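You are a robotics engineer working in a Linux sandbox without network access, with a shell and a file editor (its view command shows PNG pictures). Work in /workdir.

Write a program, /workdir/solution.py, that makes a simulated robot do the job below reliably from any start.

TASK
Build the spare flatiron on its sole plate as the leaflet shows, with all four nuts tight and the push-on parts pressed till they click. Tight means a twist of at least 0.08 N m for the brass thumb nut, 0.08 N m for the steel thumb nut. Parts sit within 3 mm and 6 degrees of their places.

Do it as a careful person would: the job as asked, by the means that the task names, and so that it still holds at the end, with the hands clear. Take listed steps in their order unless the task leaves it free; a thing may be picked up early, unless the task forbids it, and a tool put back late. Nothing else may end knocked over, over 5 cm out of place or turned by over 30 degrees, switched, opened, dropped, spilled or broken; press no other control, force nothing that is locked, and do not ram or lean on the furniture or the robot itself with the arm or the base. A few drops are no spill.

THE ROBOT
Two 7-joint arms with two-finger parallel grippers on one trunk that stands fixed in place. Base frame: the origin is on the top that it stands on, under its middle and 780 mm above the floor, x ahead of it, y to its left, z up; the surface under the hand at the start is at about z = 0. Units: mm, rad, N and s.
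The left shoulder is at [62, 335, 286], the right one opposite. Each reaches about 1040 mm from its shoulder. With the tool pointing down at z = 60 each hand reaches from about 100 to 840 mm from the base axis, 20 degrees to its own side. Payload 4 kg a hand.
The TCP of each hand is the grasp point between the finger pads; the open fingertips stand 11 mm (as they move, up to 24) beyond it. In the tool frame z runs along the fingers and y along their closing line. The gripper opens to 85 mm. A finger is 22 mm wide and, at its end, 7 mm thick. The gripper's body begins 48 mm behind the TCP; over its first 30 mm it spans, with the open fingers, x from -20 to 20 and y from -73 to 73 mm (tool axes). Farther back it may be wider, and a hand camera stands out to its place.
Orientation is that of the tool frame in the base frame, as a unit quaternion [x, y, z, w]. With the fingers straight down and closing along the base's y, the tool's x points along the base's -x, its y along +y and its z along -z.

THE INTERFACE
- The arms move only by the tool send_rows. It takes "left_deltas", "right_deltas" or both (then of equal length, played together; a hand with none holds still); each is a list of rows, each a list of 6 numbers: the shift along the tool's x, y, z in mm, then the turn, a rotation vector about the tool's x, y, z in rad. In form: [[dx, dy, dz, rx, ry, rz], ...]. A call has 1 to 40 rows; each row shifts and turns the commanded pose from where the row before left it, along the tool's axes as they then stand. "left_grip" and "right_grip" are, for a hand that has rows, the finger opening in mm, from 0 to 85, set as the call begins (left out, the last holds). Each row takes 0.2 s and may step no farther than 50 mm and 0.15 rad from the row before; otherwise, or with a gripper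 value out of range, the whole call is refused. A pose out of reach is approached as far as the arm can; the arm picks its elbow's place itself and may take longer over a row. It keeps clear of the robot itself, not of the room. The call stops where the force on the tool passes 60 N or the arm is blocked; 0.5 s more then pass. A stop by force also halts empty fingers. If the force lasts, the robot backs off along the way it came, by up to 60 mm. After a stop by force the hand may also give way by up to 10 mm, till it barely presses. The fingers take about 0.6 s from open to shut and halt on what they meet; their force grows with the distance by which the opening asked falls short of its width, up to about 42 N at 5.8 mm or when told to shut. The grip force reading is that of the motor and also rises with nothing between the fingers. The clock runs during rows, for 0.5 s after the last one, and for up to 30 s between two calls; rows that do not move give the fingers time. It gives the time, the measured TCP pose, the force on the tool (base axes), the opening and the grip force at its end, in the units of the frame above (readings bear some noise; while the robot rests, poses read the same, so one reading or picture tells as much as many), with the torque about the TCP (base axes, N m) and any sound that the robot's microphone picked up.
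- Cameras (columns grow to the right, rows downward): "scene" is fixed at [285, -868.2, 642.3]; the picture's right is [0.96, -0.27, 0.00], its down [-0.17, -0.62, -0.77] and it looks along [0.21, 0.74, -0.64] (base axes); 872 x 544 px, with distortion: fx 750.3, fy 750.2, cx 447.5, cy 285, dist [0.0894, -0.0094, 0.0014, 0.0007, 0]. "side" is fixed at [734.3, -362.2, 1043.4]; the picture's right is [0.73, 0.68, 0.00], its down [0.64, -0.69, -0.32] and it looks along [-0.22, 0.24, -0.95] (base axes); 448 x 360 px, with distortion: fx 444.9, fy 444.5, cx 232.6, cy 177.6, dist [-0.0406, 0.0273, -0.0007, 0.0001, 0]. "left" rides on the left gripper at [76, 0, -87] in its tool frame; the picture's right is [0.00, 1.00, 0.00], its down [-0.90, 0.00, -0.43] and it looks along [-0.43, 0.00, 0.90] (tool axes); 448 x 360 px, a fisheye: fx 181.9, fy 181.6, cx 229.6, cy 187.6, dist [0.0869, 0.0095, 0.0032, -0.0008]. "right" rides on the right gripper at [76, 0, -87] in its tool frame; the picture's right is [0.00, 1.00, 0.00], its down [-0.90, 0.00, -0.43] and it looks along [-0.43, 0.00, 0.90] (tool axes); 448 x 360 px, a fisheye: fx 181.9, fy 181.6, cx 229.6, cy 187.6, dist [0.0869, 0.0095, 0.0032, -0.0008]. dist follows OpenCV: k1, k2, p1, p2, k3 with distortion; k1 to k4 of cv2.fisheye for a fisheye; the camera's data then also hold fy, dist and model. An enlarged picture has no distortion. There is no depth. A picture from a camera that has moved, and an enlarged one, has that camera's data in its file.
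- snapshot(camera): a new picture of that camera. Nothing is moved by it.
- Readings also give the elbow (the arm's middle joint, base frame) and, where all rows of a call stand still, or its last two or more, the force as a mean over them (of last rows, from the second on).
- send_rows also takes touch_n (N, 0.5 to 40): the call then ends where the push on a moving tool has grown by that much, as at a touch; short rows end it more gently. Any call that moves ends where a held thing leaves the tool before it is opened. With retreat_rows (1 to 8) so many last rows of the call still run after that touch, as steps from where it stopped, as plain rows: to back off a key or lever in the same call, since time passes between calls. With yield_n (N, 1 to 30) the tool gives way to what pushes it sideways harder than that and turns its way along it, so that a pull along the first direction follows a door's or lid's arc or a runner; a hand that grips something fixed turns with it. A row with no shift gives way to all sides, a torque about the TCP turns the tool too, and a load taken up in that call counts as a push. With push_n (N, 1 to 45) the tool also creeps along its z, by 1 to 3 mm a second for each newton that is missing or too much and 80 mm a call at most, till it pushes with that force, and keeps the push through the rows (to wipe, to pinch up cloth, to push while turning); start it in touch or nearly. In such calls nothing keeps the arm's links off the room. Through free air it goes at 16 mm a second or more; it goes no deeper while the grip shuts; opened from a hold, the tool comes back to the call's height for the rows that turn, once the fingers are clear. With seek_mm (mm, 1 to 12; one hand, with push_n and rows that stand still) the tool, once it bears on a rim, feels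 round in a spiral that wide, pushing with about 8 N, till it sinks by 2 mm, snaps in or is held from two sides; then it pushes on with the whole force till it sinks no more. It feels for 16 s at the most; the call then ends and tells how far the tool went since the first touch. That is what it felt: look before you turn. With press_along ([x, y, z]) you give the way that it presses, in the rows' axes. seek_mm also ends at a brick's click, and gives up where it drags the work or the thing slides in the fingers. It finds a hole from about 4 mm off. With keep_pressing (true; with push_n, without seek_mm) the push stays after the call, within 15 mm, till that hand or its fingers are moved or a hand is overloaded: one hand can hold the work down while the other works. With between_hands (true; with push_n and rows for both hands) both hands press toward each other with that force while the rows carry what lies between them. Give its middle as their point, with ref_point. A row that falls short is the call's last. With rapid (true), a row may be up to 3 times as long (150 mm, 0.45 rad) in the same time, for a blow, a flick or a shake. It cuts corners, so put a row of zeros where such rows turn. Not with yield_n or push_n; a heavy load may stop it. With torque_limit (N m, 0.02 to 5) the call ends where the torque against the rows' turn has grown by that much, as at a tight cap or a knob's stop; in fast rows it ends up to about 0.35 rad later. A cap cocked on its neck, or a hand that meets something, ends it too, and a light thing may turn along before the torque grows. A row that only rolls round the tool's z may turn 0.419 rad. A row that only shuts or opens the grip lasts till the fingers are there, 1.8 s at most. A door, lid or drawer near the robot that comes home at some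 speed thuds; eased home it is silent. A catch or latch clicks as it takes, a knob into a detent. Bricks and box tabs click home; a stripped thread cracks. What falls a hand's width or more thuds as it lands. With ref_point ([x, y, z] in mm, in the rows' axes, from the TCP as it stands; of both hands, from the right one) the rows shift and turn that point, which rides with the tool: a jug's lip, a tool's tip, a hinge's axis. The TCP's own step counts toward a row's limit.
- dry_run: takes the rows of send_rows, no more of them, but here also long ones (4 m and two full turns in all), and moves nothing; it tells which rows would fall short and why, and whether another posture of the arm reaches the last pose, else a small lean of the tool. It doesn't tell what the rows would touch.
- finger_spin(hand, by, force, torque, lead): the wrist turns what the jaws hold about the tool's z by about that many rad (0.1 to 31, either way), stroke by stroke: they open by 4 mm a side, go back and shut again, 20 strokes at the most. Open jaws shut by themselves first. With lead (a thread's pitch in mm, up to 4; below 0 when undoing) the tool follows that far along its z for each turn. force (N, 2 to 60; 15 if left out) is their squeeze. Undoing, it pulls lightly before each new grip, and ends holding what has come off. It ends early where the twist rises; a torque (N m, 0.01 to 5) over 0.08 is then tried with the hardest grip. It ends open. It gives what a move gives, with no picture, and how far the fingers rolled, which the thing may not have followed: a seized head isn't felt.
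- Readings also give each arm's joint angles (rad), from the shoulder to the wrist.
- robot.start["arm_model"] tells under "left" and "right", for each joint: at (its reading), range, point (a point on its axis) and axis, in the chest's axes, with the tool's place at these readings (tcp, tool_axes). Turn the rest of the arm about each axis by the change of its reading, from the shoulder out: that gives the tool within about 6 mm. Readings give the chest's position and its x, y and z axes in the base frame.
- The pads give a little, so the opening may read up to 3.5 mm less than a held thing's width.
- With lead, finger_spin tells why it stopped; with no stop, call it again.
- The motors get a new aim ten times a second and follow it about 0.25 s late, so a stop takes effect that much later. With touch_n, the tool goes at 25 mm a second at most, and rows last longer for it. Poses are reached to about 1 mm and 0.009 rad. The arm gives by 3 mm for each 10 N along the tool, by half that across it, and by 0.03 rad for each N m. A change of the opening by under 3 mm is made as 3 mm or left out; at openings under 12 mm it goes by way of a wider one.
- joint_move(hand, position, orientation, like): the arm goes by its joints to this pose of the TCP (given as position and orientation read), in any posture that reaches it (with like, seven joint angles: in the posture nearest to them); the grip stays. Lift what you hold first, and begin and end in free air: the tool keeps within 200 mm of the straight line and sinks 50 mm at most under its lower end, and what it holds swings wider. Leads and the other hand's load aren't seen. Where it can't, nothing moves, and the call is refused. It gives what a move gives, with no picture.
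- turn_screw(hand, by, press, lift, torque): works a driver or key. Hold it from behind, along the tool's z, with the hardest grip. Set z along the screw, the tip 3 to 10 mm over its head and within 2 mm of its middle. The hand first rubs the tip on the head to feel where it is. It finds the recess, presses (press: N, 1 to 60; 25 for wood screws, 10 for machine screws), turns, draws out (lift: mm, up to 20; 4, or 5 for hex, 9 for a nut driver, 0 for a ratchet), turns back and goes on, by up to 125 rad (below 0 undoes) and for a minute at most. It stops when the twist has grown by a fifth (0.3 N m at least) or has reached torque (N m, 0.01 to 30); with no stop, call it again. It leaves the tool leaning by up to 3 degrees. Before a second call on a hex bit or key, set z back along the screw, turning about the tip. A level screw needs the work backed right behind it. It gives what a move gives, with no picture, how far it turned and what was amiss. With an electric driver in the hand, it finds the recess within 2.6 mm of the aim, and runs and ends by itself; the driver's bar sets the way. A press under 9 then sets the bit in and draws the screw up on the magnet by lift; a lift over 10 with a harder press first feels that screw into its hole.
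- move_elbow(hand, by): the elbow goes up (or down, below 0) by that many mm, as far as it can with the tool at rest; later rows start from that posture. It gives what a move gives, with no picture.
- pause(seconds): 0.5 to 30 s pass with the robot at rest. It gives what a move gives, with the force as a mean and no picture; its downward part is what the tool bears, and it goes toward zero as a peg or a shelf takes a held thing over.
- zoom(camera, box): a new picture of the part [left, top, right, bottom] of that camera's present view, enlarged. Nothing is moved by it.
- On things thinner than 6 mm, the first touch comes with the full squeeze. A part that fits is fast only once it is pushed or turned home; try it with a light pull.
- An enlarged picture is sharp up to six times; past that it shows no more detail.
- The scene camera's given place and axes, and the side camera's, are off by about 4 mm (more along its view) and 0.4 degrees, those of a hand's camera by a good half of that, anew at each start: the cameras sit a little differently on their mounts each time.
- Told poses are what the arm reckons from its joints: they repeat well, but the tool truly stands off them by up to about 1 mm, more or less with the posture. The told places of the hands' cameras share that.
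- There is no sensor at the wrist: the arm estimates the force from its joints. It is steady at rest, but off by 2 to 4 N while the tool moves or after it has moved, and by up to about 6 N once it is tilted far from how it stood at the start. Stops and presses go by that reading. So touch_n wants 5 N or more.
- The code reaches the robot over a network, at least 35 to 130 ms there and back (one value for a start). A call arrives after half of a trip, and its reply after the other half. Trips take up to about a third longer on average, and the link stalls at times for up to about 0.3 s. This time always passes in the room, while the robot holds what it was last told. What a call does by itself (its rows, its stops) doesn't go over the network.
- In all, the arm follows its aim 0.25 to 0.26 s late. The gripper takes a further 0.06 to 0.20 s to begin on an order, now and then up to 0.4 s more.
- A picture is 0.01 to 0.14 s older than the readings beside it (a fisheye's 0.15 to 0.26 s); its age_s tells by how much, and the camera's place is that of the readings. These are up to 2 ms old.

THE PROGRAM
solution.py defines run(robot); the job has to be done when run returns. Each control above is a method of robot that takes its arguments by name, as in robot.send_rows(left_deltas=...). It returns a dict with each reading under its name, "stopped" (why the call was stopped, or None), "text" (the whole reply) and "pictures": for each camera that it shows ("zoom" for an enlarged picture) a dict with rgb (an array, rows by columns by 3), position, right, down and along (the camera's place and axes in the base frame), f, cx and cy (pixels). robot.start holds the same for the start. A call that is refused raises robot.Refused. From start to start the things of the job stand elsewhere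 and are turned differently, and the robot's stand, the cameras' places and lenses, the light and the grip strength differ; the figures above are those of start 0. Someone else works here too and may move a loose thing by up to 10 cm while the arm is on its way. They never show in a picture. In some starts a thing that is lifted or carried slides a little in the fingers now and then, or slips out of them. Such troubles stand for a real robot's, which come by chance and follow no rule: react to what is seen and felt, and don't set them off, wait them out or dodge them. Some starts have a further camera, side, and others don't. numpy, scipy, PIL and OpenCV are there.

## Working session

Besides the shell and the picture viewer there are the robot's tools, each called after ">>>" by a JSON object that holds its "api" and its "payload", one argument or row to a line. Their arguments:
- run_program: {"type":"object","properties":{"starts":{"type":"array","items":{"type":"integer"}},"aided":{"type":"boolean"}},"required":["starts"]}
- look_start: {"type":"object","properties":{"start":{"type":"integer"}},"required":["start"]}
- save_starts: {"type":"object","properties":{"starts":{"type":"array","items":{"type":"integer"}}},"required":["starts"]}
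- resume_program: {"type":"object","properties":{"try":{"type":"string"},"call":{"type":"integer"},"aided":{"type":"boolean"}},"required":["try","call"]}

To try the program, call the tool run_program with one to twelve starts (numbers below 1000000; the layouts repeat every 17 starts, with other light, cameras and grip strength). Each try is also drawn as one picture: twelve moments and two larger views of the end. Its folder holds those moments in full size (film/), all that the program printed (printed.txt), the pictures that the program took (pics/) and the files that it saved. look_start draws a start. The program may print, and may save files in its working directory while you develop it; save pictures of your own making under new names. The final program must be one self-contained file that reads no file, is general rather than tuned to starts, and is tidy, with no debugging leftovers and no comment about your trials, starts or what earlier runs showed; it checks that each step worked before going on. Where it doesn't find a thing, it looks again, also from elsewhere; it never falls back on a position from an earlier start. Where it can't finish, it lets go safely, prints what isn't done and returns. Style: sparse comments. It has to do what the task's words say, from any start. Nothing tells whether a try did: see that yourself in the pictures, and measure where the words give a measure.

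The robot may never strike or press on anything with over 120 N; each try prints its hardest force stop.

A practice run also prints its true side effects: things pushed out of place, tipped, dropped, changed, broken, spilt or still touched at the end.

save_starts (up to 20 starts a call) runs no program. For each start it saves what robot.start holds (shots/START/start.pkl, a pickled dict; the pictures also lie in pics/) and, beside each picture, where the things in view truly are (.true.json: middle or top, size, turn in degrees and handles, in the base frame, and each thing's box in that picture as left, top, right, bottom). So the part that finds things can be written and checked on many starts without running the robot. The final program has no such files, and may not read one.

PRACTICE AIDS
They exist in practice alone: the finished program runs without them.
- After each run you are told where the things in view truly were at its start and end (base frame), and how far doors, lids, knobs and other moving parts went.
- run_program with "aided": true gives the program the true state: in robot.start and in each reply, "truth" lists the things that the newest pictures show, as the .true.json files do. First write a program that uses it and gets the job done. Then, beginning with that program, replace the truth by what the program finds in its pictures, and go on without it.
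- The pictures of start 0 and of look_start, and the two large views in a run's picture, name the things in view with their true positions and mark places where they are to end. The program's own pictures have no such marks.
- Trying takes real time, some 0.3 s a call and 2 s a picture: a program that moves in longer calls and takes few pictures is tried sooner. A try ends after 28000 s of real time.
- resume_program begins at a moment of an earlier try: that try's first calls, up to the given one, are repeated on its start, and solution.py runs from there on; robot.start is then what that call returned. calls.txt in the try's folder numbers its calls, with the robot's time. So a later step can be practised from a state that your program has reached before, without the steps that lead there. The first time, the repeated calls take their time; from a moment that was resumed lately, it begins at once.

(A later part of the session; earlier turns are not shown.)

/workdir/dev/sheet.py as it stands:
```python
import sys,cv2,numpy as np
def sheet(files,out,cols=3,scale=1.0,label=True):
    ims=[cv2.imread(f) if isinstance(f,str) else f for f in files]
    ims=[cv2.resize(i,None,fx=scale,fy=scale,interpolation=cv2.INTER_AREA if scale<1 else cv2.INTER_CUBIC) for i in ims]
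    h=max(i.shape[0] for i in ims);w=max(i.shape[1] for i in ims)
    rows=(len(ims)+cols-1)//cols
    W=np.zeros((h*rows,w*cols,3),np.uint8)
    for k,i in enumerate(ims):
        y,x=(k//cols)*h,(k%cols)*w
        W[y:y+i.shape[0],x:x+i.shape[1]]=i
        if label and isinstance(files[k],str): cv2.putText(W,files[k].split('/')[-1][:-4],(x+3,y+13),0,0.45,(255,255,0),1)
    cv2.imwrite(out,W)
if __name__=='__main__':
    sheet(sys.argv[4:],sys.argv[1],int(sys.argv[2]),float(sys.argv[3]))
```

```bash
cd /workdir; awk '/===== knob/{p=1} /===== bulb/{p=0} p' runs/024_start45/log.txt | cut -c1-260; awk '$1>=1222 && $1<=1275' runs/024_start45/trace.txt | grep -v -E "zoom|dry_run" | cut -c1-260
```

```text
[1040 1894s] ===== knob real 4711 cpu 250
[1052 1921s] close 2  knob:70/t161 | leads cpu 255
[1052 1921s]    views #74 close
[1052 1921s]   end knob -0.81 0.15
[1052 1921s]   end knob -0.99 0.05
[1061 1942s] measure knob [0.24 0.02 0.68] [-0.4   0.18 -0.06] [np.float64(0.73)] 19.01
[1061 1942s]    views #75 pick knob
[1061 1942s] plan False right w 36 tool [-0.46 -0.43 -0.78] tips -2.59 merit 5.96 lean 29.37 goal [-0.44 -0.76 -0.48  0.24  0.42 -0.88]
[1066 1948s] grip 36.0 46.0 [ 0.   0.7 -1. ] [-0.42  0.37 -0.41]
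[1070 1958s]   held [-0.15  0.04 -0.03] [ 0.1   0.2  -0.16] 0.76 36.0
[1070 1958s]   held [ 2.05 -0.02 -2.11] [ 0.08  1.81 -0.14] 0.57 36.0
[1070 1958s]    views #76 held knob
[1072 1961s] put down [-0.15  0.39  1.1 ] [0.5 0.5 1. ]
[1086 1979s] close 2  knob:82/t0 | leads cpu 260
[1086 1979s]    views #77 close
[1086 1979s]   end knob 0.95 0.09
[1086 1979s]   end knob 0.89 0.11
[1092 1985s] measure knob [-0.02 -0.27  0.34] [ 0.  0. -0.] [np.float64(0.86)] 0.0
[1092 1985s]    views #78 pick knob
[1092 1985s] plan True right w 36 tool [-0.  0. -1.] tips 1.0 merit 5.97 lean 0.01 goal [ 0.23 -0.97  0.   -0.   -0.   -1.  ]
[1097 1991s] grip 35.6 45.8 [-1.2 -0.3  0. ] [0.03 0.19 0.35]
[1097 1991s] sight [array([-0., 51., -0.]), array([ -0., -51.,  -0.])] [1. 1.] 38.4 18
[1103 1998s] pins [ 0.2  -1.16 -0.72] [0. 0. 0.] 0.33 2
[1103 1998s]    views #79 pins knob
[1106 2000s]   held [-0.26  0.02 -0.01] [-0.03 -0.2   0.02] 0.79 35.6
[1106 2000s]   held [-0.45  0.03  0.21] [-0.04 -0.44  0.02] 0.8 35.6
[1106 2000s]    views #80 held knob
[1108 2003s] touch [0.11 0.41 7.73] [-1.2 -1.1  2.4]
[1109 2004s] touch [0.61 0.75 7.43] [ 0.6 -0.3  0.6]
[1110 2005s] sight [array([ 0., 51., -0.]), array([  0., -51.,  -0.])] [1. 1.] 38.36 18
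[1116 2010s] pins [-0.   -0.05 -0.34] [0. 0. 0.] 0.35 2
[1116 2010s]    views #81 pins knob
[1119 2012s]   held [-0.05 -0.    0.07] [-0.03 -0.08  0.01] 0.8 35.6
[1119 2012s]   held [-0.19  0.01  0.24] [-0.03 -0.25  0.01] 0.8 35.6
[1119 2012s]    views #82 held knob
[1121 2015s] touch [0.24 0.32 7.81] [1.1 0.8 0. ]
[1122 2016s] touch [0.74 0.52 7.91] [-0.5  1.1  3. ]
[1123 2017s] TROUBLE knob it does not go over its pins
[1129 2029s]   held [ 0.02  0.02 -0.05] [-0.05  0.03  0.02] 0.77 35.6
[1129 2029s]   held [ 0.56 -0.04 -1.21] [-0.04  3.81  0.01] 0.7 35.6
[1129 2029s]    views #83 held knob
[1131 2032s] put down [ 0.1  -0.62  0.16] [0.2 0.8 3.1]
[1145 2048s] realign deck [0.9, 0.8] 0.87 0.01
[1145 2048s]    views #84 realign
[1154 2061s] review 2  knob:82/t0 | leads cpu 268
[1154 2061s]    views #85 review
[1163 2074s] close 2  knob:78/t0 | leads cpu 271
[1163 2074s]    views #86 close
[1163 2074s]   end knob 0.89 0.11
[1163 2074s]   end knob 0.95 0.0
[1169 2081s] measure knob [ 0.19 -0.09  0.44] [-0. -0.  0.] [np.float64(0.85)] 0.0
[1169 2081s]    views #87 pick knob
[1169 2081s] plan True right w 36 tool [ 0. -0. -1.] tips 2.0 merit 5.74 lean 0.01 goal [-0.29 -0.96  0.   -0.   -0.   -1.  ]
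[1174 2088s] grip 35.6 45.6 [-0.5 -1.3  0.2] [-0.15  0.14  0.42]
[1174 2088s] sight [array([-0., 51.,  0.]), array([  0., -51.,  -0.])] [1. 1.] 38.23 18
[1181 2098s] pins [-0.38  1.05 -0.45] [ 0. -0. -0.] 0.38 2
[1181 2098s]    views #88 pins knob
[1184 2101s]   held [ 0.13  0.03 -0.27] [-0.05 -0.74 -0.01] 0.81 35.6
[1184 2101s]   held [ 0.41  0.04 -0.62] [-0.06 -0.46 -0.01] 0.81 35.6
[1184 2101s]    views #89 held knob
[1186 2104s] touch [0.56 0.85 2.16] [1.2 0.7 0.8]
[1187 2105s]   press 8 [-0.7  0.6  3.6] [-0.51 -0.37 -2.64] [-0.1  0.  -0.2] 35.6 tips [-0.05  0.09 -0.2 ]
[1188 2107s]   press 16 [-0.9 -0.5 10.5] [-1.37 -0.93 -6.73] [-0.2  0.1 -0.5] 35.6 tips [-0.08  0.25 -0.5 ]
[1189 2109s]   press 24 [-0.4 -0.5 22.1] [ -2.89  -2.25 -14.16] [ 0.3 -0.2 -0.6] 35.6 tips [ 0.4   0.05 -0.6 ]
[1198 2117s] inspect [0.59 1.22 2.87] [0.32 0.01 0.41] 0.86
[1198 2117s]    views #90 inspect knob
[1202 2123s] top [ 0.29 -0.43 -0.43] False 0.0
[1203 2124s]   press 12 [-0.9 -2.   6.5] [-0.77 -0.56 -3.96] [-0.3  0.3 -0.4] 0.0 tips [-0.25  0.4  -0.4 ]
[1204 2126s]   press 22 [-0.3 -1.  14.4] [-1.7  -1.89 -9.07] [ 0.3  0.1 -0.6] 0.0 tips [ 0.46  0.28 -0.6 ]
[1205 2128s]   press 32 [ 0.3 -0.9 24.4] [ -3.67  -3.39 -17.07] [ 0.2  0.4 -1. ] 0.0 tips [ 0.51  0.7  -1.  ]
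[1206 2131s]    reply send_rows {'right_deltas': '8 rows'} |  | heard: snap
[1206 2131s]   press 40 [-0.5 -1.9 36.8] [ -5.59  -5.21 -25.07] [ 0.5 -0.4 -2.3] 0.0 tips [ 0.93 -0.01 -2.29]
[1214 2138s] inspect [1.15 2.3  0.66] [1.03 0.02 0.35] 0.8
[1214 2138s]    views #91 inspect knob
[1214 2138s] ===== handle real 5180 cpu 274
[1225 2149s] measure handle [ 0.38  0.64 -0.26] [-0.   0.  -0.1] [np.float64(0.82), np.float64(0.77)] 91.43
[1225 2149s]    views #92 pick handle
[1225 2149s] plan False right w 20 tool [ 0.25  0.3  -0.92] tips 44.0 merit 7.28 lean 91.43 goal [ 0.45 -0.8  -0.39 -0.22  0.33 -0.92]
[1230 2157s] grip 20.0 45.7 [ 0.5  2.1 -0.3] [ 0.1  -0.01 -0.42]
[1232 2161s]    reply send_rows {'right_deltas': '29 rows'} | stopped in row 13 (right hand): the held thing left the tool; the commanded pose is now th | 
[1232 2161s] TROUBLE handle the part left the fingers
[1243 2175s] realign deck [0.77, 0.67] 0.69 0.01
[1243 2175s]    views #93 realign
[1255 2190s] review 2  handle:82/t88 | leads cpu 286
[1255 2190s]    views #94 review
[1263 2204s] measure handle [-0.06  0.14  0.33] [-0.2  -0.73  0.09] [np.float64(0.83), np.float64(0.73)] 87.0
[1263 2204s]    views #95 pick handle
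[1263 2204s] plan False right w 20 tool [ 0.05 -0.01 -1.  ] tips 44.0 merit 7.28 lean 91.43 goal [-0.49  0.86  0.17 -0.11  0.14 -0.98]
[1268 2212s] grip 20.0 45.9 [ 0.5 -1.2  2.6] [-0.16 -0.16  0.39]
[1270 2218s]    reply send_rows {'right_deltas': '23 rows'} |  | heard: thud, thud
[1272 2218s]   held [ 0.29 -0.05  0.28] [ 0.06 -0.16 -0.17] 0.78 20.0
[1272 2218s]   held [ 0.28 -0.06  0.4 ] [ 0.12 -0.15 -0.16] 0.78 20.0
[1272 2218s]    views #96 held handle
[1274 2221s] put down [0.21 0.31 1.26] [-0.2  3.5  2.3]
[1285 2237s] review 2  handle:81/t91 | leads cpu 297
[1285 2237s]    views #97 review
[1293 2247s] measure handle [ 0.48 -0.03  0.8 ] [0.   0.   0.06] [np.float64(0.77), np.float64(0.68)] 91.43
[1293 2247s]    views #98 pick handle
[1293 2247s] plan False right w 26.4 tool [-0.54 -0.32 -0.78] tips 0.9 merit 5.46 lean 0.0 goal [-0.3   0.53  0.79 -0.4   0.69 -0.61]
[1298 2255s] grip 26.8 45.7 [0.4 1.7 0. ] [0.14 0.7  0.27]
[1303 2263s]   held [-0.54  0.08 -0.35] [-0.03 -1.73 -0.35] 0.55 26.8
[1303 2263s]   held [-1.94  0.04 -1.8 ] [-0.04 -4.39 -0.28] 0.79 26.8
[1303 2263s]    views #99 held handle
[1305 2267s] put down [ 0.11 -0.71  0.4 ] [2.3 2.9 0.2]
[1317 2284s] review 2  handle:79/t0 | leads cpu 305
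[1317 2284s]    views #100 review
[1325 2293s] measure handle [0.23 0.09 1.04] [-0.    0.    0.03] [np.float64(0.87), np.float64(0.64)] 0.0
[1325 2293s]    views #101 pick handle
[1325 2293s] plan True right w 24 tool [-0. -0. -1.] tips 50.0 merit 7.25 lean 0.01 goal [-0.72 -0.7   0.   -0.   -0.   -1.  ]
[1330 2301s] grip 24.8 44.8 [-1.7 -0.6  1. ] [-0.42 -0.26 -0.27]
[1330 2301s] sight [array([-45.,  45.,  -0.]), array([-45., -45.,  -0.])] [0.33 0.33] 28.28 18
[1339 2310s] pins [0.67 0.3  1.08] [ 0.   -0.   -0.31] 0.92 4
[1339 2310s]    views #102 pins handle
[1343 2313s]   held [-0.02  0.    0.07] [-0.01  0.05 -0.07] 0.81 24.8
[1343 2313s]   held [-0.02 -0.    0.09] [-0.01  0.04 -0.07] 0.81 24.8
[1343 2313s]    views #103 held handle
[1345 2316s] touch [ 0.29 -0.25  2.17] [-1.4 -0.5  2.7]
[1346 2318s]   press 8 [-1.   0.3  2.7] [-0.51 -0.37 -2.64] [-0.2 -0.1 -0.2] 24.8 tips [-0.11 -0.06 -0.2 ]
[1347 2320s]   press 16 [-0.1  0.3  8.8] [-1.43 -0.89 -7.03] [-0.3  0.  -0.3] 24.8 tips [-0.21  0.04 -0.3 ]
[1348 2322s]    reply send_rows {'right_deltas': '8 rows'} |  | heard: snap
[1348 2322s]   press 24 [-0.4  3.1 22.3] [ -2.83  -2.   -15.03] [-0.9 -0.2 -1.3] 24.8 tips [-0.74 -0.08 -1.3 ]
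[1359 2331s] inspect [ 0.07 -0.21  0.16] [-0.25 -0.37 -0.21] 0.64
[1359 2331s]    views #104 inspect handle
1223 2148.8 real 5194 cpu 275 send_rows {'right_deltas': '5 rows', 'right_grip': 30.0} -> None [760.2, -15.7, 90.3] [1.4, 1.4, 0.5] 29.6 [0.332, 1.065, -0.024, 0.88, -0.237, 0.86, -2.541] [409.8, -215.9, 489.8] {}
1227 2153.3 real 5203 cpu 278 send_rows {'right_deltas': '2 rows', 'right_grip': 30.0} -> None [760.7, -15.0, 89.9] [1.1, 0.7, 0.8] 29.6 [0.332, 1.068, -0.023, 0.874, -0.237, 0.862, -2.543] [409.9, -215.1, 488.9] {}
1228 2154.3 real 5204 cpu 278 send_rows {'right_deltas': '2 rows'} -> None [768.0, -6.0, 63.3] [0.6, -0.2, 0.4] 29.6 [0.344, 1.127, -0.017, 0.829, -0.243, 0.848, -2.545] [420.1, -207.1, 466.0] {}
1229 2156.0 real 5206 cpu 278 send_rows {'right_deltas': '5 rows', 'touch_n': 8} -> None [774.3, 1.5, 40.3] [-0.4, 0.2, 1.5] 29.6 [0.353, 1.183, -0.012, 0.782, -0.248, 0.84, -2.548] [427.0, -201.0, 445.2] {}
1230 2157.2 real 5210 cpu 278 send_rows {'right_deltas': '1 rows', 'right_grip': 0.0} -> None [774.3, 1.2, 40.7] [0.5, 2.1, -0.3] 20.0 [0.349, 1.187, -0.016, 0.77, -0.25, 0.853, -2.548] [427.9, -201.9, 442.9] {}
1232 2160.6 real 5219 cpu 278 send_rows {'right_deltas': '29 rows'} -> stopped in row 13 (right hand): the held thing left the tool; the commanded pose is now the measured one [617.7, -114.7, 81.1] [3.4, 1.3, -1.3] 0.0 [0.058, 0.86, -0.274, 1.391, -0.143, 0.80
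1233 2162.3 real 5221 cpu 278 send_rows {'right_deltas': '5 rows'} -> None [618.1, -114.6, 81.2] [3.0, 0.6, -1.0] 0.0 [0.058, 0.86, -0.272, 1.388, -0.145, 0.81, -1.861] [378.1, -316.9, 560.9] {}
1234 2165.3 real 5226 cpu 278 send_rows {'right_deltas': '6 rows', 'touch_n': 20} -> None [617.3, -114.7, 141.6] [0.9, 1.6, -0.9] 0.0 [0.065, 0.773, -0.262, 1.339, -0.155, 0.939, -1.887] [353.0, -317.0, 588.0] {}
1236 2167.8 real 5229 cpu 278 send_rows {'right_deltas': '8 rows', 'right_grip': 85.0} -> None [472.8, -135.6, 265.2] [1.6, 3.0, -0.6] 84.8 [-0.305, 0.389, -0.524, 1.731, -0.417, 1.004, -1.529] [208.2, -382.9, 676.0] {}
1239 2168.9 real 5230 cpu 278 send_rows {'right_deltas': '1 rows', 'right_grip': 85.0} -> None [472.9, -135.7, 265.0] [1.6, 3.0, -0.7] 84.8 [-0.305, 0.391, -0.524, 1.731, -0.417, 1.004, -1.531] [208.2, -382.9, 676.0] {}
1240 2173.1 real 5235 cpu 278 joint_move {'hand': 'right', 'position': [423.6679631757813, 52.90469848162074, 267.92963632442013], 'orientation': [0.8527981984723977, -0.4923632694524667, 0.15078207016165052, 0.08705406879679799], 'like': [0.9913717206375184, 
1242 2174.7 real 5237 cpu 278 send_rows {'right_deltas': '4 rows', 'right_grip': 85.0} -> None [423.7, 52.2, 267.8] [-1.8, 0.4, 0.6] 84.8 [0.993, 0.66, 0.01, 1.101, 0.305, 1.543, -2.068] [205.0, -117.1, 618.0] {}
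1245 2178.0 real 5244 cpu 280 send_rows {'right_deltas': '1 rows', 'right_grip': 85.0} -> None [423.7, 52.2, 267.8] [-1.9, 0.5, 0.5] 84.8 [0.993, 0.66, 0.01, 1.101, 0.305, 1.543, -2.068] [205.0, -117.1, 618.0] {}
1246 2181.9 real 5248 cpu 280 joint_move {'hand': 'right', 'position': [523.5172243439781, -2.1243429484280085, 213.5930353846515], 'orientation': [0.9624251976282379, 0.0, 0.13577346847805646, 0.23516654572384513], 'like': [0.8852908262832359, 0.8127070090744
1248 2183.5 real 5249 cpu 280 send_rows {'right_deltas': '4 rows', 'right_grip': 85.0} -> None [523.4, -1.9, 213.9] [-1.4, -1.7, 0.1] 84.8 [0.88, 0.813, -0.012, 1.072, 0.524, 1.485, -0.998] [259.1, -98.1, 574.9] {}
1251 2184.7 real 5251 cpu 280 send_rows {'right_deltas': '1 rows', 'right_grip': 85.0} -> None [523.4, -1.9, 213.9] [-1.2, -1.7, 0.3] 84.8 [0.88, 0.813, -0.012, 1.072, 0.524, 1.485, -0.998] [259.1, -98.1, 574.9] {}
1252 2188.6 real 5255 cpu 280 joint_move {'hand': 'right', 'position': [543.7587668596876, -172.7344051853351, 235.3660134806144], 'orientation': [0.9847265389049334, 0.0, 0.08705406879679804, -0.15078207016165046], 'like': [0.15054169340041507, 0.387456903973
1254 2190.2 real 5257 cpu 281 send_rows {'right_deltas': '4 rows', 'right_grip': 85.0} -> None [544.1, -172.8, 235.9] [0.9, 1.5, -0.1] 84.8 [0.138, 0.389, -0.012, 1.674, -0.351, 0.888, 0.045] [219.0, -314.0, 675.1] {}
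1257 2201.5 real 5276 cpu 288 send_rows {'right_deltas': '16 rows', 'right_grip': 30.0} -> None [651.9, -131.1, 105.1] [-0.6, 0.0, 0.4] 30.0 [0.269, 0.906, -0.148, 1.108, 0.164, 1.103, 0.881] [380.0, -248.0, 546.1] {}
1261 2203.6 real 5279 cpu 288 send_rows {'right_deltas': '5 rows', 'right_grip': 30.0} -> None [665.6, -77.5, 95.1] [0.7, 0.1, -0.1] 30.0 [0.347, 1.002, -0.147, 0.932, 0.159, 1.187, 0.836] [395.2, -214.1, 512.7] {}
1265 2208.8 real 5289 cpu 292 send_rows {'right_deltas': '2 rows', 'right_grip': 30.0} -> None [665.7, -76.7, 95.8] [-1.0, -2.1, -0.7] 30.0 [0.351, 0.988, -0.143, 0.962, 0.164, 1.157, 0.827] [391.0, -214.0, 518.0] {}
1266 2209.7 real 5290 cpu 292 send_rows {'right_deltas': '1 rows'} -> None [665.8, -77.8, 80.7] [1.1, -0.4, 0.8] 30.0 [0.349, 1.005, -0.141, 0.977, 0.168, 1.124, 0.826] [394.9, -214.1, 512.3] {}
1267 2211.5 real 5292 cpu 292 send_rows {'right_deltas': '6 rows', 'touch_n': 8} -> None [666.7, -77.9, 54.9] [0.3, 0.1, 2.1] 30.0 [0.354, 1.042, -0.136, 0.979, 0.173, 1.091, 0.82] [401.8, -208.8, 499.1] {}
1268 2212.5 real 5295 cpu 292 send_rows {'right_deltas': '1 rows', 'right_grip': 0.0} -> None [666.9, -77.8, 55.3] [0.5, -1.2, 2.6] 20.0 [0.354, 1.042, -0.134, 0.979, 0.171, 1.091, 0.812] [401.8, -208.8, 499.1] {}
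1270 2218.0 real 5309 cpu 292 send_rows {'right_deltas': '23 rows'} -> None [440.5, -241.4, 61.1] [-0.9, 0.9, -1.7] 20.0 [-0.215, 0.682, -0.48, 1.929, 0.232, 0.688, 1.721] [315.7, -391.9, 613.8] {'heard': 'thud, thud'}
1273 2219.5 real 5313 cpu 292 send_rows {'right_deltas': '1 rows'} -> None [440.5, -241.7, 55.1] [0.9, 1.2, -1.0] 20.0 [-0.222, 0.695, -0.478, 1.936, 0.237, 0.665, 1.728] [318.9, -395.0, 610.9] {}
1274 2221.4 real 5318 cpu 292 send_rows {'right_deltas': '7 rows', 'touch_n': 6} -> stopped in row 7 (right hand): the force on the tool changed by as much as was asked; the commanded pose now lies on the row's line, as far along as the tool got [441.2, -241.3
1275 2222.7 real 5320 cpu 292 send_rows {'right_deltas': '2 rows', 'right_grip': 30.0} -> None [441.2, -241.4, 42.4] [-0.1, 3.0, 2.2] 30.0 [-0.209, 0.721, -0.464, 1.943, 0.251, 0.632, 1.717] [327.9, -393.0, 604.1] {}
```

```bash
cd /workdir; export OMP_NUM_THREADS=1; python3 dev/sheet.py pics/s.png 6 0.6 runs/024_start35/pics/0{02,03,05,06,09,10}_zoom.png runs/024_start37/pics/0{12,13,15,16,19,20}_zoom.png runs/024_start37/pics/0{02,03,05,06,09,10}_zoom.png; cat runs/024_start35/pics/000_right.json runs/024_start35/pics/002_zoom.json runs/024_start37/pics/000_left.json runs/024_start37/pics/012_zoom.json; head -9 runs/024_start35/trace.txt | cut -c1-250;  head -18 runs/024_start37/trace.txt | cut -c1-250
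```

```text
{"position": [381.4, -292.5, 396.6], "right": [-0.0024, 1.0, -0.0001], "down": [0.9031, 0.0023, 0.4294], "along": [0.4294, 0.0009, -0.9031], "f": 181.9, "cx": 229.6, "cy": 187.6, "fy": 181.6, "dist": [0.0869, 0.0095, 0.0032, -0.0008], "model": "fisheye", "age_s": 0.201}{"position": [381.5, -292.4, 396.6], "right": [-0.0026, 1.0, -0.0001], "down": [0.9031, 0.0025, 0.4294], "along": [0.4294, 0.001, -0.9031], "f": 930.9, "cx": -183.2, "cy": -61.6, "age_s": 0.197}{"position": [466.5, -43.6, 407.4], "right": [-0.0009, 1.0, 0.0006], "down": [0.9029, 0.0006, 0.4299], "along": [0.4299, 0.0009, -0.9029], "f": 181.9, "cx": 229.6, "cy": 187.6, "fy": 181.6, "dist": [0.0869, 0.0095, 0.0032, -0.0008], "model": "fisheye", "age_s": 0.205}{"position": [466.5, -43.6, 407.3], "right": [-0.0009, 1.0, 0.0006], "down": [0.9029, 0.0005, 0.4299], "along": [0.4299, 0.0009, -0.9029], "f": 930.9, "cx": -183.2, "cy": -61.6, "age_s": 0.173}1 2.0 real 2 cpu 1 send_rows {'right_deltas': '5 rows', 'right_grip': 85.0} -> None [457.7, -291.7, 310.3] [-0.2, 0.1, -0.2] 85.0 [-0.763, 0.618, -1.468, 1.562, 0.614, 1.518, 2.428] [225.0, -503.0, 632.9] {}
2 2.0 real 4 cpu 1 zoom {'camera': 'right', 'box': [265, 201, 336, 272]} -> None None None None None None {}
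3 2.0 real 4 cpu 1 zoom {'camera': 'right', 'box': [123, 201, 194, 272]} -> None None None None None None {}
4 4.0 real 6 cpu 1 send_rows {'right_deltas': '5 rows', 'right_grip': 55.0} -> None [457.7, -291.7, 310.3] [-0.2, 0.1, -0.2] 55.4 [-0.763, 0.618, -1.468, 1.562, 0.614, 1.518, 2.428] [225.0, -503.0, 632.9] {}
5 4.0 real 7 cpu 1 zoom {'camera': 'right', 'box': [240, 194, 310, 264]} -> None None None None None None {}
6 4.0 real 8 cpu 1 zoom {'camera': 'right', 'box': [149, 194, 219, 264]} -> None None None None None None {}
7 6.2 real 10 cpu 1 send_rows {'right_deltas': '5 rows', 'right_grip': 25.0} -> None [457.7, -291.8, 310.3] [-0.3, 0.1, -0.3] 25.4 [-0.763, 0.618, -1.468, 1.562, 0.614, 1.518, 2.428] [225.0, -503.0, 632.9] {}
8 6.2 real 12 cpu 1 zoom {'camera': 'right', 'box': [218, 191, 287, 260]} -> None None None None None None {}
9 6.2 real 12 cpu 1 zoom {'camera': 'right', 'box': [172, 191, 242, 260]} -> None None None None None None {}
1 2.0 real 2 cpu 1 send_rows {'right_deltas': '5 rows', 'right_grip': 85.0} -> None [489.8, -414.3, 249.8] [0.3, -0.4, -0.1] 85.0 [0.541, 0.538, 1.154, 1.632, -0.506, 1.307, -2.445] [253.9, -224.0, 644.0] {}
2 2.0 real 4 cpu 1 zoom {'camera': 'right', 'box': [265, 201, 336, 272]} -> None None None None None None {}
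3 2.0 real 5 cpu 1 zoom {'camera': 'right', 'box': [123, 201, 194, 272]} -> None None None None None None {}
4 4.0 real 6 cpu 1 send_rows {'right_deltas': '5 rows', 'right_grip': 55.0} -> None [489.8, -414.4, 249.8] [0.2, -0.2, 0.0] 55.4 [0.541, 0.538, 1.154, 1.632, -0.506, 1.307, -2.445] [253.9, -224.0, 644.0] {}
5 4.0 real 7 cpu 1 zoom {'camera': 'right', 'box': [240, 194, 310, 264]} -> None None None None None None {}
6 4.0 real 8 cpu 1 zoom {'camera': 'right', 'box': [149, 194, 219, 264]} -> None None None None None None {}
7 6.3 real 10 cpu 1 send_rows {'right_deltas': '5 rows', 'right_grip': 25.0} -> None [489.8, -414.4, 249.8] [0.2, -0.3, -0.1] 25.4 [0.541, 0.538, 1.154, 1.632, -0.506, 1.307, -2.445] [253.9, -224.0, 644.0] {}
8 6.3 real 11 cpu 1 zoom {'camera': 'right', 'box': [218, 191, 287, 260]} -> None None None None None None {}
9 6.3 real 12 cpu 1 zoom {'camera': 'right', 'box': [172, 191, 242, 260]} -> None None None None None None {}
10 8.2 real 14 cpu 2 send_rows {'left_deltas': '5 rows', 'left_grip': 85.0} -> None [542.3, -43.3, 319.6] [0.0, 0.0, 0.0] 85.0 [0.661, 0.789, 0.016, 0.634, -0.012, 1.719, 2.491] [298.9, 151.0, 582.1] {}
11 8.2 real 15 cpu 2 zoom {'camera': 'left', 'box': [265, 201, 336, 272]} -> None None None None None None {}
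12 8.2 real 16 cpu 2 zoom {'camera': 'left', 'box': [123, 201, 194, 272]} -> None None None None None None {}
13 10.1 real 18 cpu 2 send_rows {'left_deltas': '5 rows', 'left_grip': 55.0} -> None [542.3, -43.3, 319.6] [-0.1, 0.0, 0.0] 55.4 [0.661, 0.789, 0.016, 0.634, -0.01, 1.719, 2.491] [298.9, 151.0, 582.1] {}
14 10.1 real 18 cpu 2 zoom {'camera': 'left', 'box': [240, 194, 310, 264]} -> None None None None None None {}
15 10.1 real 19 cpu 2 zoom {'camera': 'left', 'box': [149, 194, 219, 264]} -> None None None None None None {}
16 12.1 real 21 cpu 2 send_rows {'left_deltas': '5 rows', 'left_grip': 25.0} -> None [542.3, -43.3, 319.5] [0.0, 0.0, 0.1] 25.4 [0.661, 0.789, 0.016, 0.634, -0.01, 1.719, 2.491] [298.9, 151.0, 582.1] {}
17 12.1 real 22 cpu 2 zoom {'camera': 'left', 'box': [218, 191, 287, 260]} -> None None None None None None {}
18 12.1 real 23 cpu 2 zoom {'camera': 'left', 'box': [172, 191, 242, 260]} -> None None None None None None {}
```

View /workdir/pics/s.png

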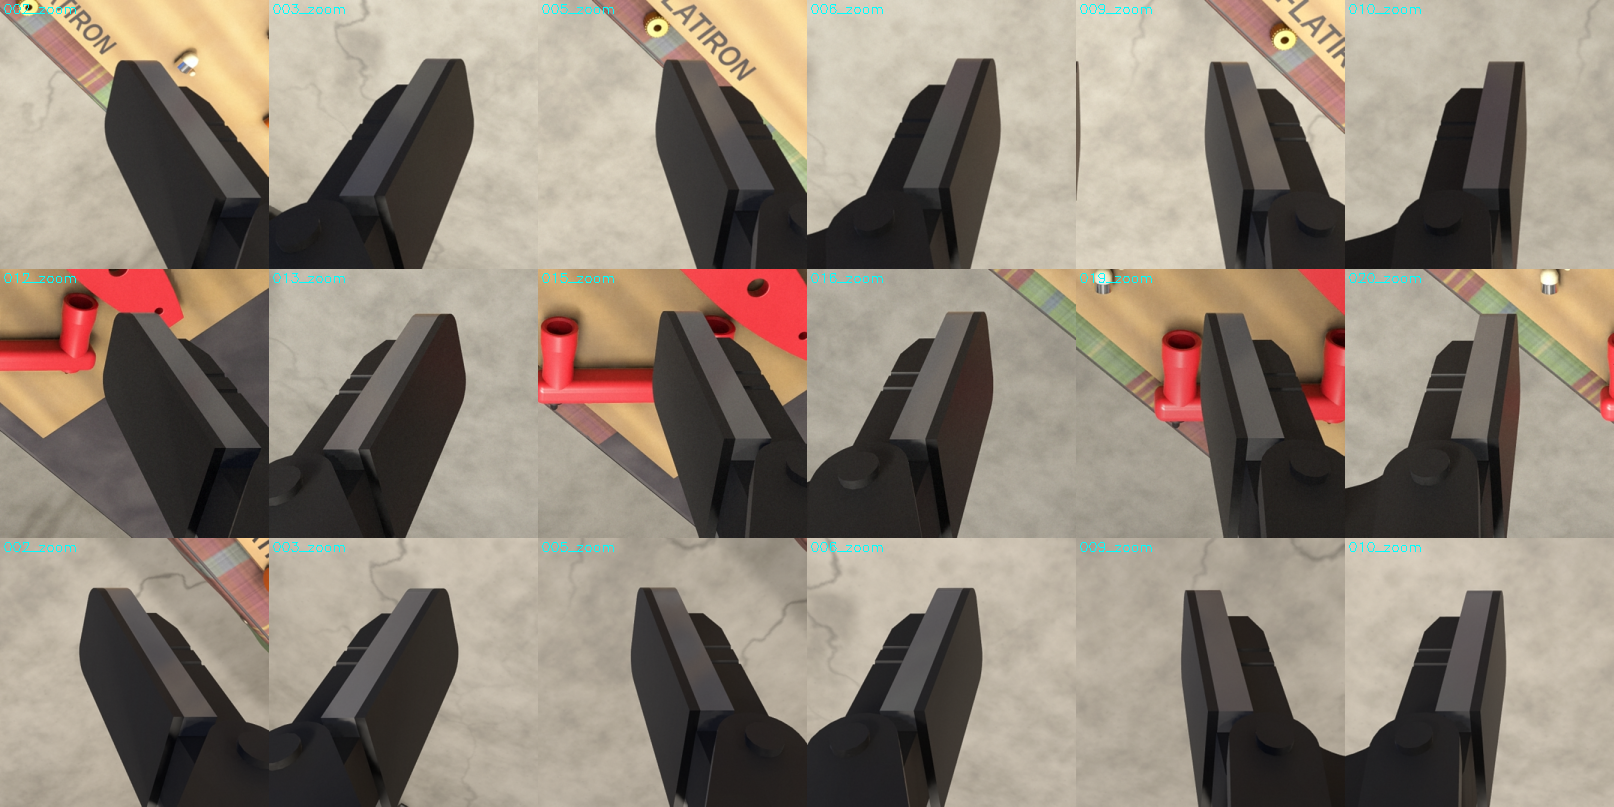

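```bash
cd /workdir && cat src/d_arm.py
```

```text
PITCH = np.arctan2(0.4307, 0.9025)
MOUNT = pose(np.array([Y, [-np.cos(PITCH), 0, -np.sin(PITCH)], [-np.sin(PITCH), 0, np.cos(PITCH)]]).T, (75.7, 0, -86.8))
PAD_HALF, PAD_THICK, PAD_LENGTH = 11.0, 6.6, 37.5
SWIVELS = rad(np.arange(-60, 61, 15))


class Trouble(Exception):
    """Something went wrong that a fresh look and another try may mend."""


class NoWay(Trouble):
    """The arm cannot get to a pose."""


class Hopeless(Exception):
    """The job cannot go on."""


def tip(width):
    """How far the fingertips stand beyond the TCP at this opening."""
    return 11 + np.sqrt(57.27 ** 2 - (width / 2 - 5.78) ** 2) - np.sqrt(57.27 ** 2 - 36.72 ** 2)


@lru_cache(None)
def pads(width):
    """The pads' edges, as the hand's camera sees them."""
    a, r, half = np.linspace(0, np.pi / 2, 5), 4.7, 10.92
    corner = np.c_[half - r + r * np.cos(a), r * np.sin(a) - r]
    outline = np.vstack([[[-half, -PAD_LENGTH], [half, -PAD_LENGTH]], corner, corner[::-1] * [-1, 1]])
    at, inner = pose(turn(X, np.pi / 2), (0, 0, tip(width))), width / 2 + 0.15
    shape = Shape(0.7).prism(outline, -inner - 6.55, -inner, at=at).prism(outline, inner, inner + 6.55, at=at)
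    y, z = np.abs(shape.edges[:, 1]), shape.edges[:, 2] - tip(width)
    shape.edges = shape.edges[(z > -30) & ((y < inner + 6.4) | (z > -7))]
    return shape


@lru_cache(None)
def finger_screen(width):
    shape, end = Shape(50), tip(width)
    for side in (1, -1):
        shape.prism(oblong(11, 3.3, 0.1, 1) + [0, side * (width / 2 + 3.3)], end - 38, end)
        shape.prism(oblong(7.5, 4, 0.1, 1) + [0, side * (width / 2 + 10)], end - 38, end - 6)
        shape.prism(oblong(17, 16, 0.1, 1) + [0, side * (width / 2 + 16)], -80, end - 37)
    return shape.prism(oblong(20, 35, 0.1, 1), -85, -47)


@lru_cache(None)
def gripper_balls(width, shut):
    """Balls (x, y, z, r) that fill the hand at an opening, with the fingers as long as they get at `shut`."""
    h, end = width / 2, tip(width)
    rim = [(x, 0) for x in np.linspace(-PAD_HALF, PAD_HALF, 7)] + [(x, z) for x in (PAD_HALF, -PAD_HALF) for z in (5, 11, 19, 28, 37)]
    balls = [(x, h + y, tip(shut) - z, 0) for x, z in rim for y in (0, PAD_THICK)]
    balls += [(x, h + 3.3, tip(shut) - z, 3.3) for x in np.linspace(-7.7, 7.7, 5) for z in (3.3, 9, 16, 24, 33)]
    balls += [(x, h + 11, end - z, 2.7) for x in (-5, 0, 5) for z in (8.5, 16, 24, 32)]
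    heel, pivot = np.array([h + 25.7, end - 51]), np.array([30.6, -83.1])
    knuckle = pivot + 0.556 * turn(Z, rad(-56))[:2, :2] @ (heel - pivot)
    toe, root = np.array([h + 7.8, end - 44.7]), np.array([12.7, -76.6])
    for side in (1, -1):
        balls += [(side * 7, *(heel + t * (knuckle - heel)), 7.5 + 3 * t) for t in (0, 0.33, 0.66, 1)]
        balls += [(side * 7, *(knuckle - [2, 13]), 10.5)]
        balls += [(side * x, *(toe + t * (root - toe)), 6.5) for t, x in ((0, 8.5), (0.2, 9), (0.4, 13), (0.7, 13))]
        balls += [(side * 4, *(toe + heel) / 2, 7)]
    balls += [(0, 18, -60, 12), (0, 22, -85, 20), (62, 25, -150, 28)]
    balls += [(x, -y, z, r) for x, y, z, r in balls]
    balls += [(0, 0, -60, 12), (-44, 0, -94, 19), (-44, 0, -108, 19), (81, 0, -98, 22), (0, 0, -130, 42)]
    return np.array(balls + [(0, 0, z, 46) for z in range(-170, -320, -35)])


def zyz(R, bend):
    """Angles about z, y and z that make up R; bend picks the sign of the middle one."""
    return (np.arctan2(bend * R[..., 1, 2], bend * R[..., 0, 2]), bend * np.arccos(np.clip(R[..., 2, 2], -1, 1)),
            np.arctan2(bend * R[..., 2, 1], -bend * R[..., 2, 0]))


class Rig:
    """The robot's calls and its latest readings."""

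    def __init__(self, robot):
        self.robot, self.now, self.clicks = robot, robot.start, 0
        self.arms = [Arm(self, side) for side in ('right', 'left')]

    def call(self, name, **args):
        reply = getattr(self.robot, name)(**args)
        trace(name, args, reply)  #dev
        if 'left_position' in reply:
            self.now = reply
        self.clicks += sum(str(reply.get('heard')).count(word) for word in ('snap', 'click'))
        return reply


class Arm:
    def __init__(self, rig, side):
        self.rig, self.side = rig, side
        start, model = rig.now, rig.now['arm_model'][side]
        joints = np.array(model['point'])
        self.chest = np.array(start['chest axes']).T
        self.shoulder = start['chest position'] + self.chest @ [*joints[0, :2], joints[1, 2]]
        links = np.diff([*joints[1::2], model['tcp']], axis=0)
        self.upper, self.fore, self.hand = np.linalg.norm(links, axis=1)
        self.senses = np.ones(7)
        self.senses[::2] = np.sign(np.sum(np.array(model['axis'])[::2] * [Z, *links], 1))
        self.limits = np.array(model['range'])
        self.aim, self.mount, self.lens = self.pose, MOUNT, start['pictures'][side]

    def reading(self, name):
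        return np.array(self.rig.now[f'{self.side}_{name}'])

    @property
    def pose(self):
        return pose(Rotation.from_quat(self.reading('orientation')).as_matrix(), self.reading('position'))

    @property
    def width(self):
        return float(self.reading('width'))

    def solve(self, poses, swivels=SWIVELS):
        """For each pose, swivel and wrist bend: joint angles, their room to the limits, and the elbow and wrist."""
        R = (self.chest.T @ poses[:, :3, :3])[:, None]
        wrist = ((poses[:, :3, 3] - self.shoulder) @ self.chest)[:, None] - self.hand * R[..., 2]
        d = np.linalg.norm(wrist, axis=-1, keepdims=True)
        line = wrist / d
        across = unit(np.cross(Z, line))
        along = np.minimum((self.upper ** 2 - self.fore ** 2 + d * d) / (2 * d), self.upper - 0.01)
        s = np.asarray(swivels)[..., None]
        elbow = along * line + np.sqrt(self.upper ** 2 - along ** 2) * (np.cos(s) * np.cross(line, across) + np.sin(s) * across)
        u, f = unit(elbow), unit(wrist - elbow)
        n = unit(np.cross(u, f))
        upper, fore = (np.stack([np.cross(n, v), n, v], -1) for v in (u, f))
        a1, a2, a3 = zyz(upper, np.where(upper[..., 2, 0] < 0, 1, -1))
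        a4 = np.arccos(np.clip(np.sum(u * f, -1), -1, 1))
        rest = np.swapaxes(fore, -1, -2) @ R @ turn(Z, np.pi)
        q = np.concatenate([np.stack([a1, a2, a3, a4, a5, a6, a7], -1) * self.senses
                            for a5, a6, a7 in (zyz(rest, 1), zyz(rest, -1))], 1)
        room = np.minimum(q - self.limits[:, 0], self.limits[:, 1] - q).min(-1)
        room = np.minimum(room, np.tile(a4, 2) - 0.2)
        room = np.where(d[..., 0] < self.upper + self.fore, room, -1)
        elbow, wrist = (np.tile(np.broadcast_to(v, u.shape), (1, 2, 1)) @ self.chest.T + self.shoulder for v in (elbow, wrist))
        return q, room, elbow, wrist

    def rows(self, poses, step):
        rows, A = [], self.aim
        for B in poses:
            w, d = rotvec(A[:3, :3].T @ B[:3, :3]), B[:3, 3] - A[:3, 3]
            n = max(1, int(np.ceil(max(np.linalg.norm(d) / step, np.linalg.norm(w) / 0.145) - 1e-6)))
            rows += [[*map(float, d @ A[:3, :3] @ turn(w * i / n) / n), *map(float, w / n)] for i in range(n)]
            A = B
        return rows

    def can_follow(self, poses):
        """Whether the arm, as it stands, can go along these poses."""
        rows, A = [], self.aim
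        for B in thinned(np.array(poses), 14):
            rows.append([*map(float, (B[:3, 3] - A[:3, 3]) @ A[:3, :3]), *map(float, rotvec(A[:3, :3].T @ B[:3, :3]))])
            A = B
        return 'short' not in self.rig.call('dry_run', **{f'{self.side}_deltas': rows})['text']

    def move(self, *poses, grip=None, step=45.0, still=0, loaded=False, **options):
        rows = self.rows(poses, step) + [[0.0] * 6] * still
        if grip is not None:
            options[f'{self.side}_grip'] = float(np.clip(grip, 0, 85))
        pieces = int(np.ceil(len(rows) / 40))
        for k in range(pieces):
            piece = rows[k * len(rows) // pieces:(k + 1) * len(rows) // pieces]
            reply = self.rig.call('send_rows', **{f'{self.side}_deltas': piece}, **options)
            if reply['stopped']:
                break
        self.aim = poses[-1] if poses else self.aim
        if reply['stopped'] or not loaded:
            self.follow(reply['stopped'] or 'push_n' in options)
        return reply

    def follow(self, lost=False):
        """Keep the reckoning of the commanded pose in step with the readings."""
        now = self.pose
        distance, twist = apart(self.aim, now)
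        share = 1 if lost or distance > 2 or twist > 0.03 else 0.3
        self.aim = moved(self.aim, share * (now - self.aim)[:3, 3], share * rotvec(now[:3, :3] @ self.aim[:3, :3].T))

    def grip(self, width):
        return self.move(grip=width, still=1)

    def press(self, forces):
        """Pushes down with each force in turn till something clicks, steering against the arm's outward bending."""
        rest, zero, tips = self.aim, self.reading('contact_force'), (0, 0, tip(self.width))
        spot, load, give, clicks = carry(self.pose, tips), np.zeros(3), 0.33, self.rig.clicks
        slant = -0.24 * unit((rest[:3, 3] - self.shoulder) * [1, 1, 0]) - Z
        for force in forces:
            depth = np.clip((force - load[2]) * give, 0, 8)
            steer = (0.15 * load + 0.8 * (spot - carry(self.pose, tips))) * [1, 1, 0]
            reply = self.move(moved(self.aim, depth * slant + steer), step=1.5, still=2, loaded=True)
            load = self.reading('contact_force') - zero
            say('  press', force, load, (self.aim - rest)[:3, 3], (self.pose - rest)[:3, 3], self.width, 'tips', carry(self.pose, tips) - spot)  #dev
            if self.rig.clicks > clicks or reply['stopped'] or self.pose[2, 3] < rest[2, 3] - 12:
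                break
            if load[2] > 8:
                give = np.clip((self.aim - self.pose)[2, 3] / -load[2], 0.15, 0.55)
        self.move(pose(rest[:3, :3], np.r_[rest[:2, 3], self.pose[2, 3]]), step=4, still=1)

    def roll(self, start, by, rate, grip):
        """From the start pose, turns the hand about its own axis once the fingers have moved; gives how far."""
        n = int(np.ceil(abs(by) / rate))
        rows = [[0.0] * 6] + self.rows([start], 5) + [[0.0] * 5 + [float(by / n)]] * n
        reply = self.rig.call('send_rows', **{f'{self.side}_deltas': rows, f'{self.side}_grip': float(grip)})
        self.aim = start @ pose(turn(Z, by))
        self.follow(reply['stopped'])
        if reply['stopped']:
            raise Trouble(reply['stopped'])
        return by + wrap(rotvec(start[:3, :3].T @ self.pose[:3, :3])[2] - by)

    def raise_elbow(self, height):
        sag = height - self.reading('elbow')[2]
        if sag > 30:
            self.rig.call('move_elbow', hand=self.side, by=float(sag))
            self.follow()

    def swing_to(self, T, like):
        """Goes by the joints, in a posture like the given one or else in any; tells whether it got there."""
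        place = dict(position=T[:3, 3].tolist(), orientation=Rotation.from_matrix(T[:3, :3]).as_quat().tolist())
        for posture in (dict(like=like.tolist()), {}):
            try:
                self.rig.call('joint_move', hand=self.side, **place, **posture)
            except self.rig.robot.Refused as error:
                say('REFUSED', self.side, self.reading('position'), self.reading('joint angles'), T[:3, 3], posture and like, error)  #dev
                continue
            self.aim = T
            self.follow()
            return apart(T, self.pose)[0] < 10
        return False

    def look(self, point, radius):
        """An enlarged picture of what lies round the point, or None if it is out of view."""
        lens = View(self.lens, self.pose @ self.mount)
        middle, half = lens.project(point), max(radius / lens.grain(point), 16)
        if not lens.inside(middle, 8) or angle(point - lens.eye, lens.camera[:3, 2]) > 1.05:
            return None
        box = np.clip(np.r_[middle - half, middle + half], 0, np.tile(lens.rgb.shape[1::-1], 2))
        picture = self.rig.call('zoom', camera=self.side, box=[int(round(b)) for b in box])['pictures']['zoom']
        tool = pose(Rotation.from_matrix((told_camera(picture) @ inv(MOUNT))[:3, :3]).as_matrix(), self.reading('position'))
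        view = View(picture, tool @ self.mount, [(finger_screen(round(self.width)), tool, 0.6)])
        view.tool, view.subject = tool, point
        view.width, view.side = self.width, self.side  #dev
        return view

    def calibrate(self):
        """Finds where the camera sits on the hand, from pictures of the fingers."""
        shots = []
        for width in (85, 55, 25):
            self.move(grip=width, still=5)
            for side in (1, -1):
                view = self.look(carry(self.pose, [0, side * (width / 2 + 3), tip(width) - 12]), 24)
                view.screens = []
                shots.append((view, pads(width)))
        gone = np.zeros(6)
        for reach in (4, 3, 2.5, 2, 1.5, 1, 0.7, 0.5, 0.4, 0.3):
            mount = moved(MOUNT, gone[:3], gone[3:])
            found = []
            for view, shape in shots:
                view.camera = mount
                found.append(edge_gaps(shape, np.eye(4), [view], reach, ()))
            points, normals, gaps, weight, worth = map(np.concatenate, zip(*found))
            J = -np.c_[normals, np.cross(points - mount[:3, 3], normals)]
            prior, d = 1 / np.r_[[5.0] * 3, [0.004 if reach < 1.2 else 1e-4] * 3] ** 2, np.zeros(6)
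            for _ in range(4):
                w = weight * worth / (1 + ((gaps - J @ d) / (reach / 3)) ** 2)
                d = np.linalg.solve(J.T @ (J * w[:, None]) + np.diag(prior), J.T @ (w * gaps) - prior * gone)
            gone += d
        self.mount = moved(MOUNT, gone[:3], gone[3:])
        say('calibration', self.side, gone[:3], np.degrees(gone[3:]), weight.mean())  #dev
        return weight.mean() > 0.3
```

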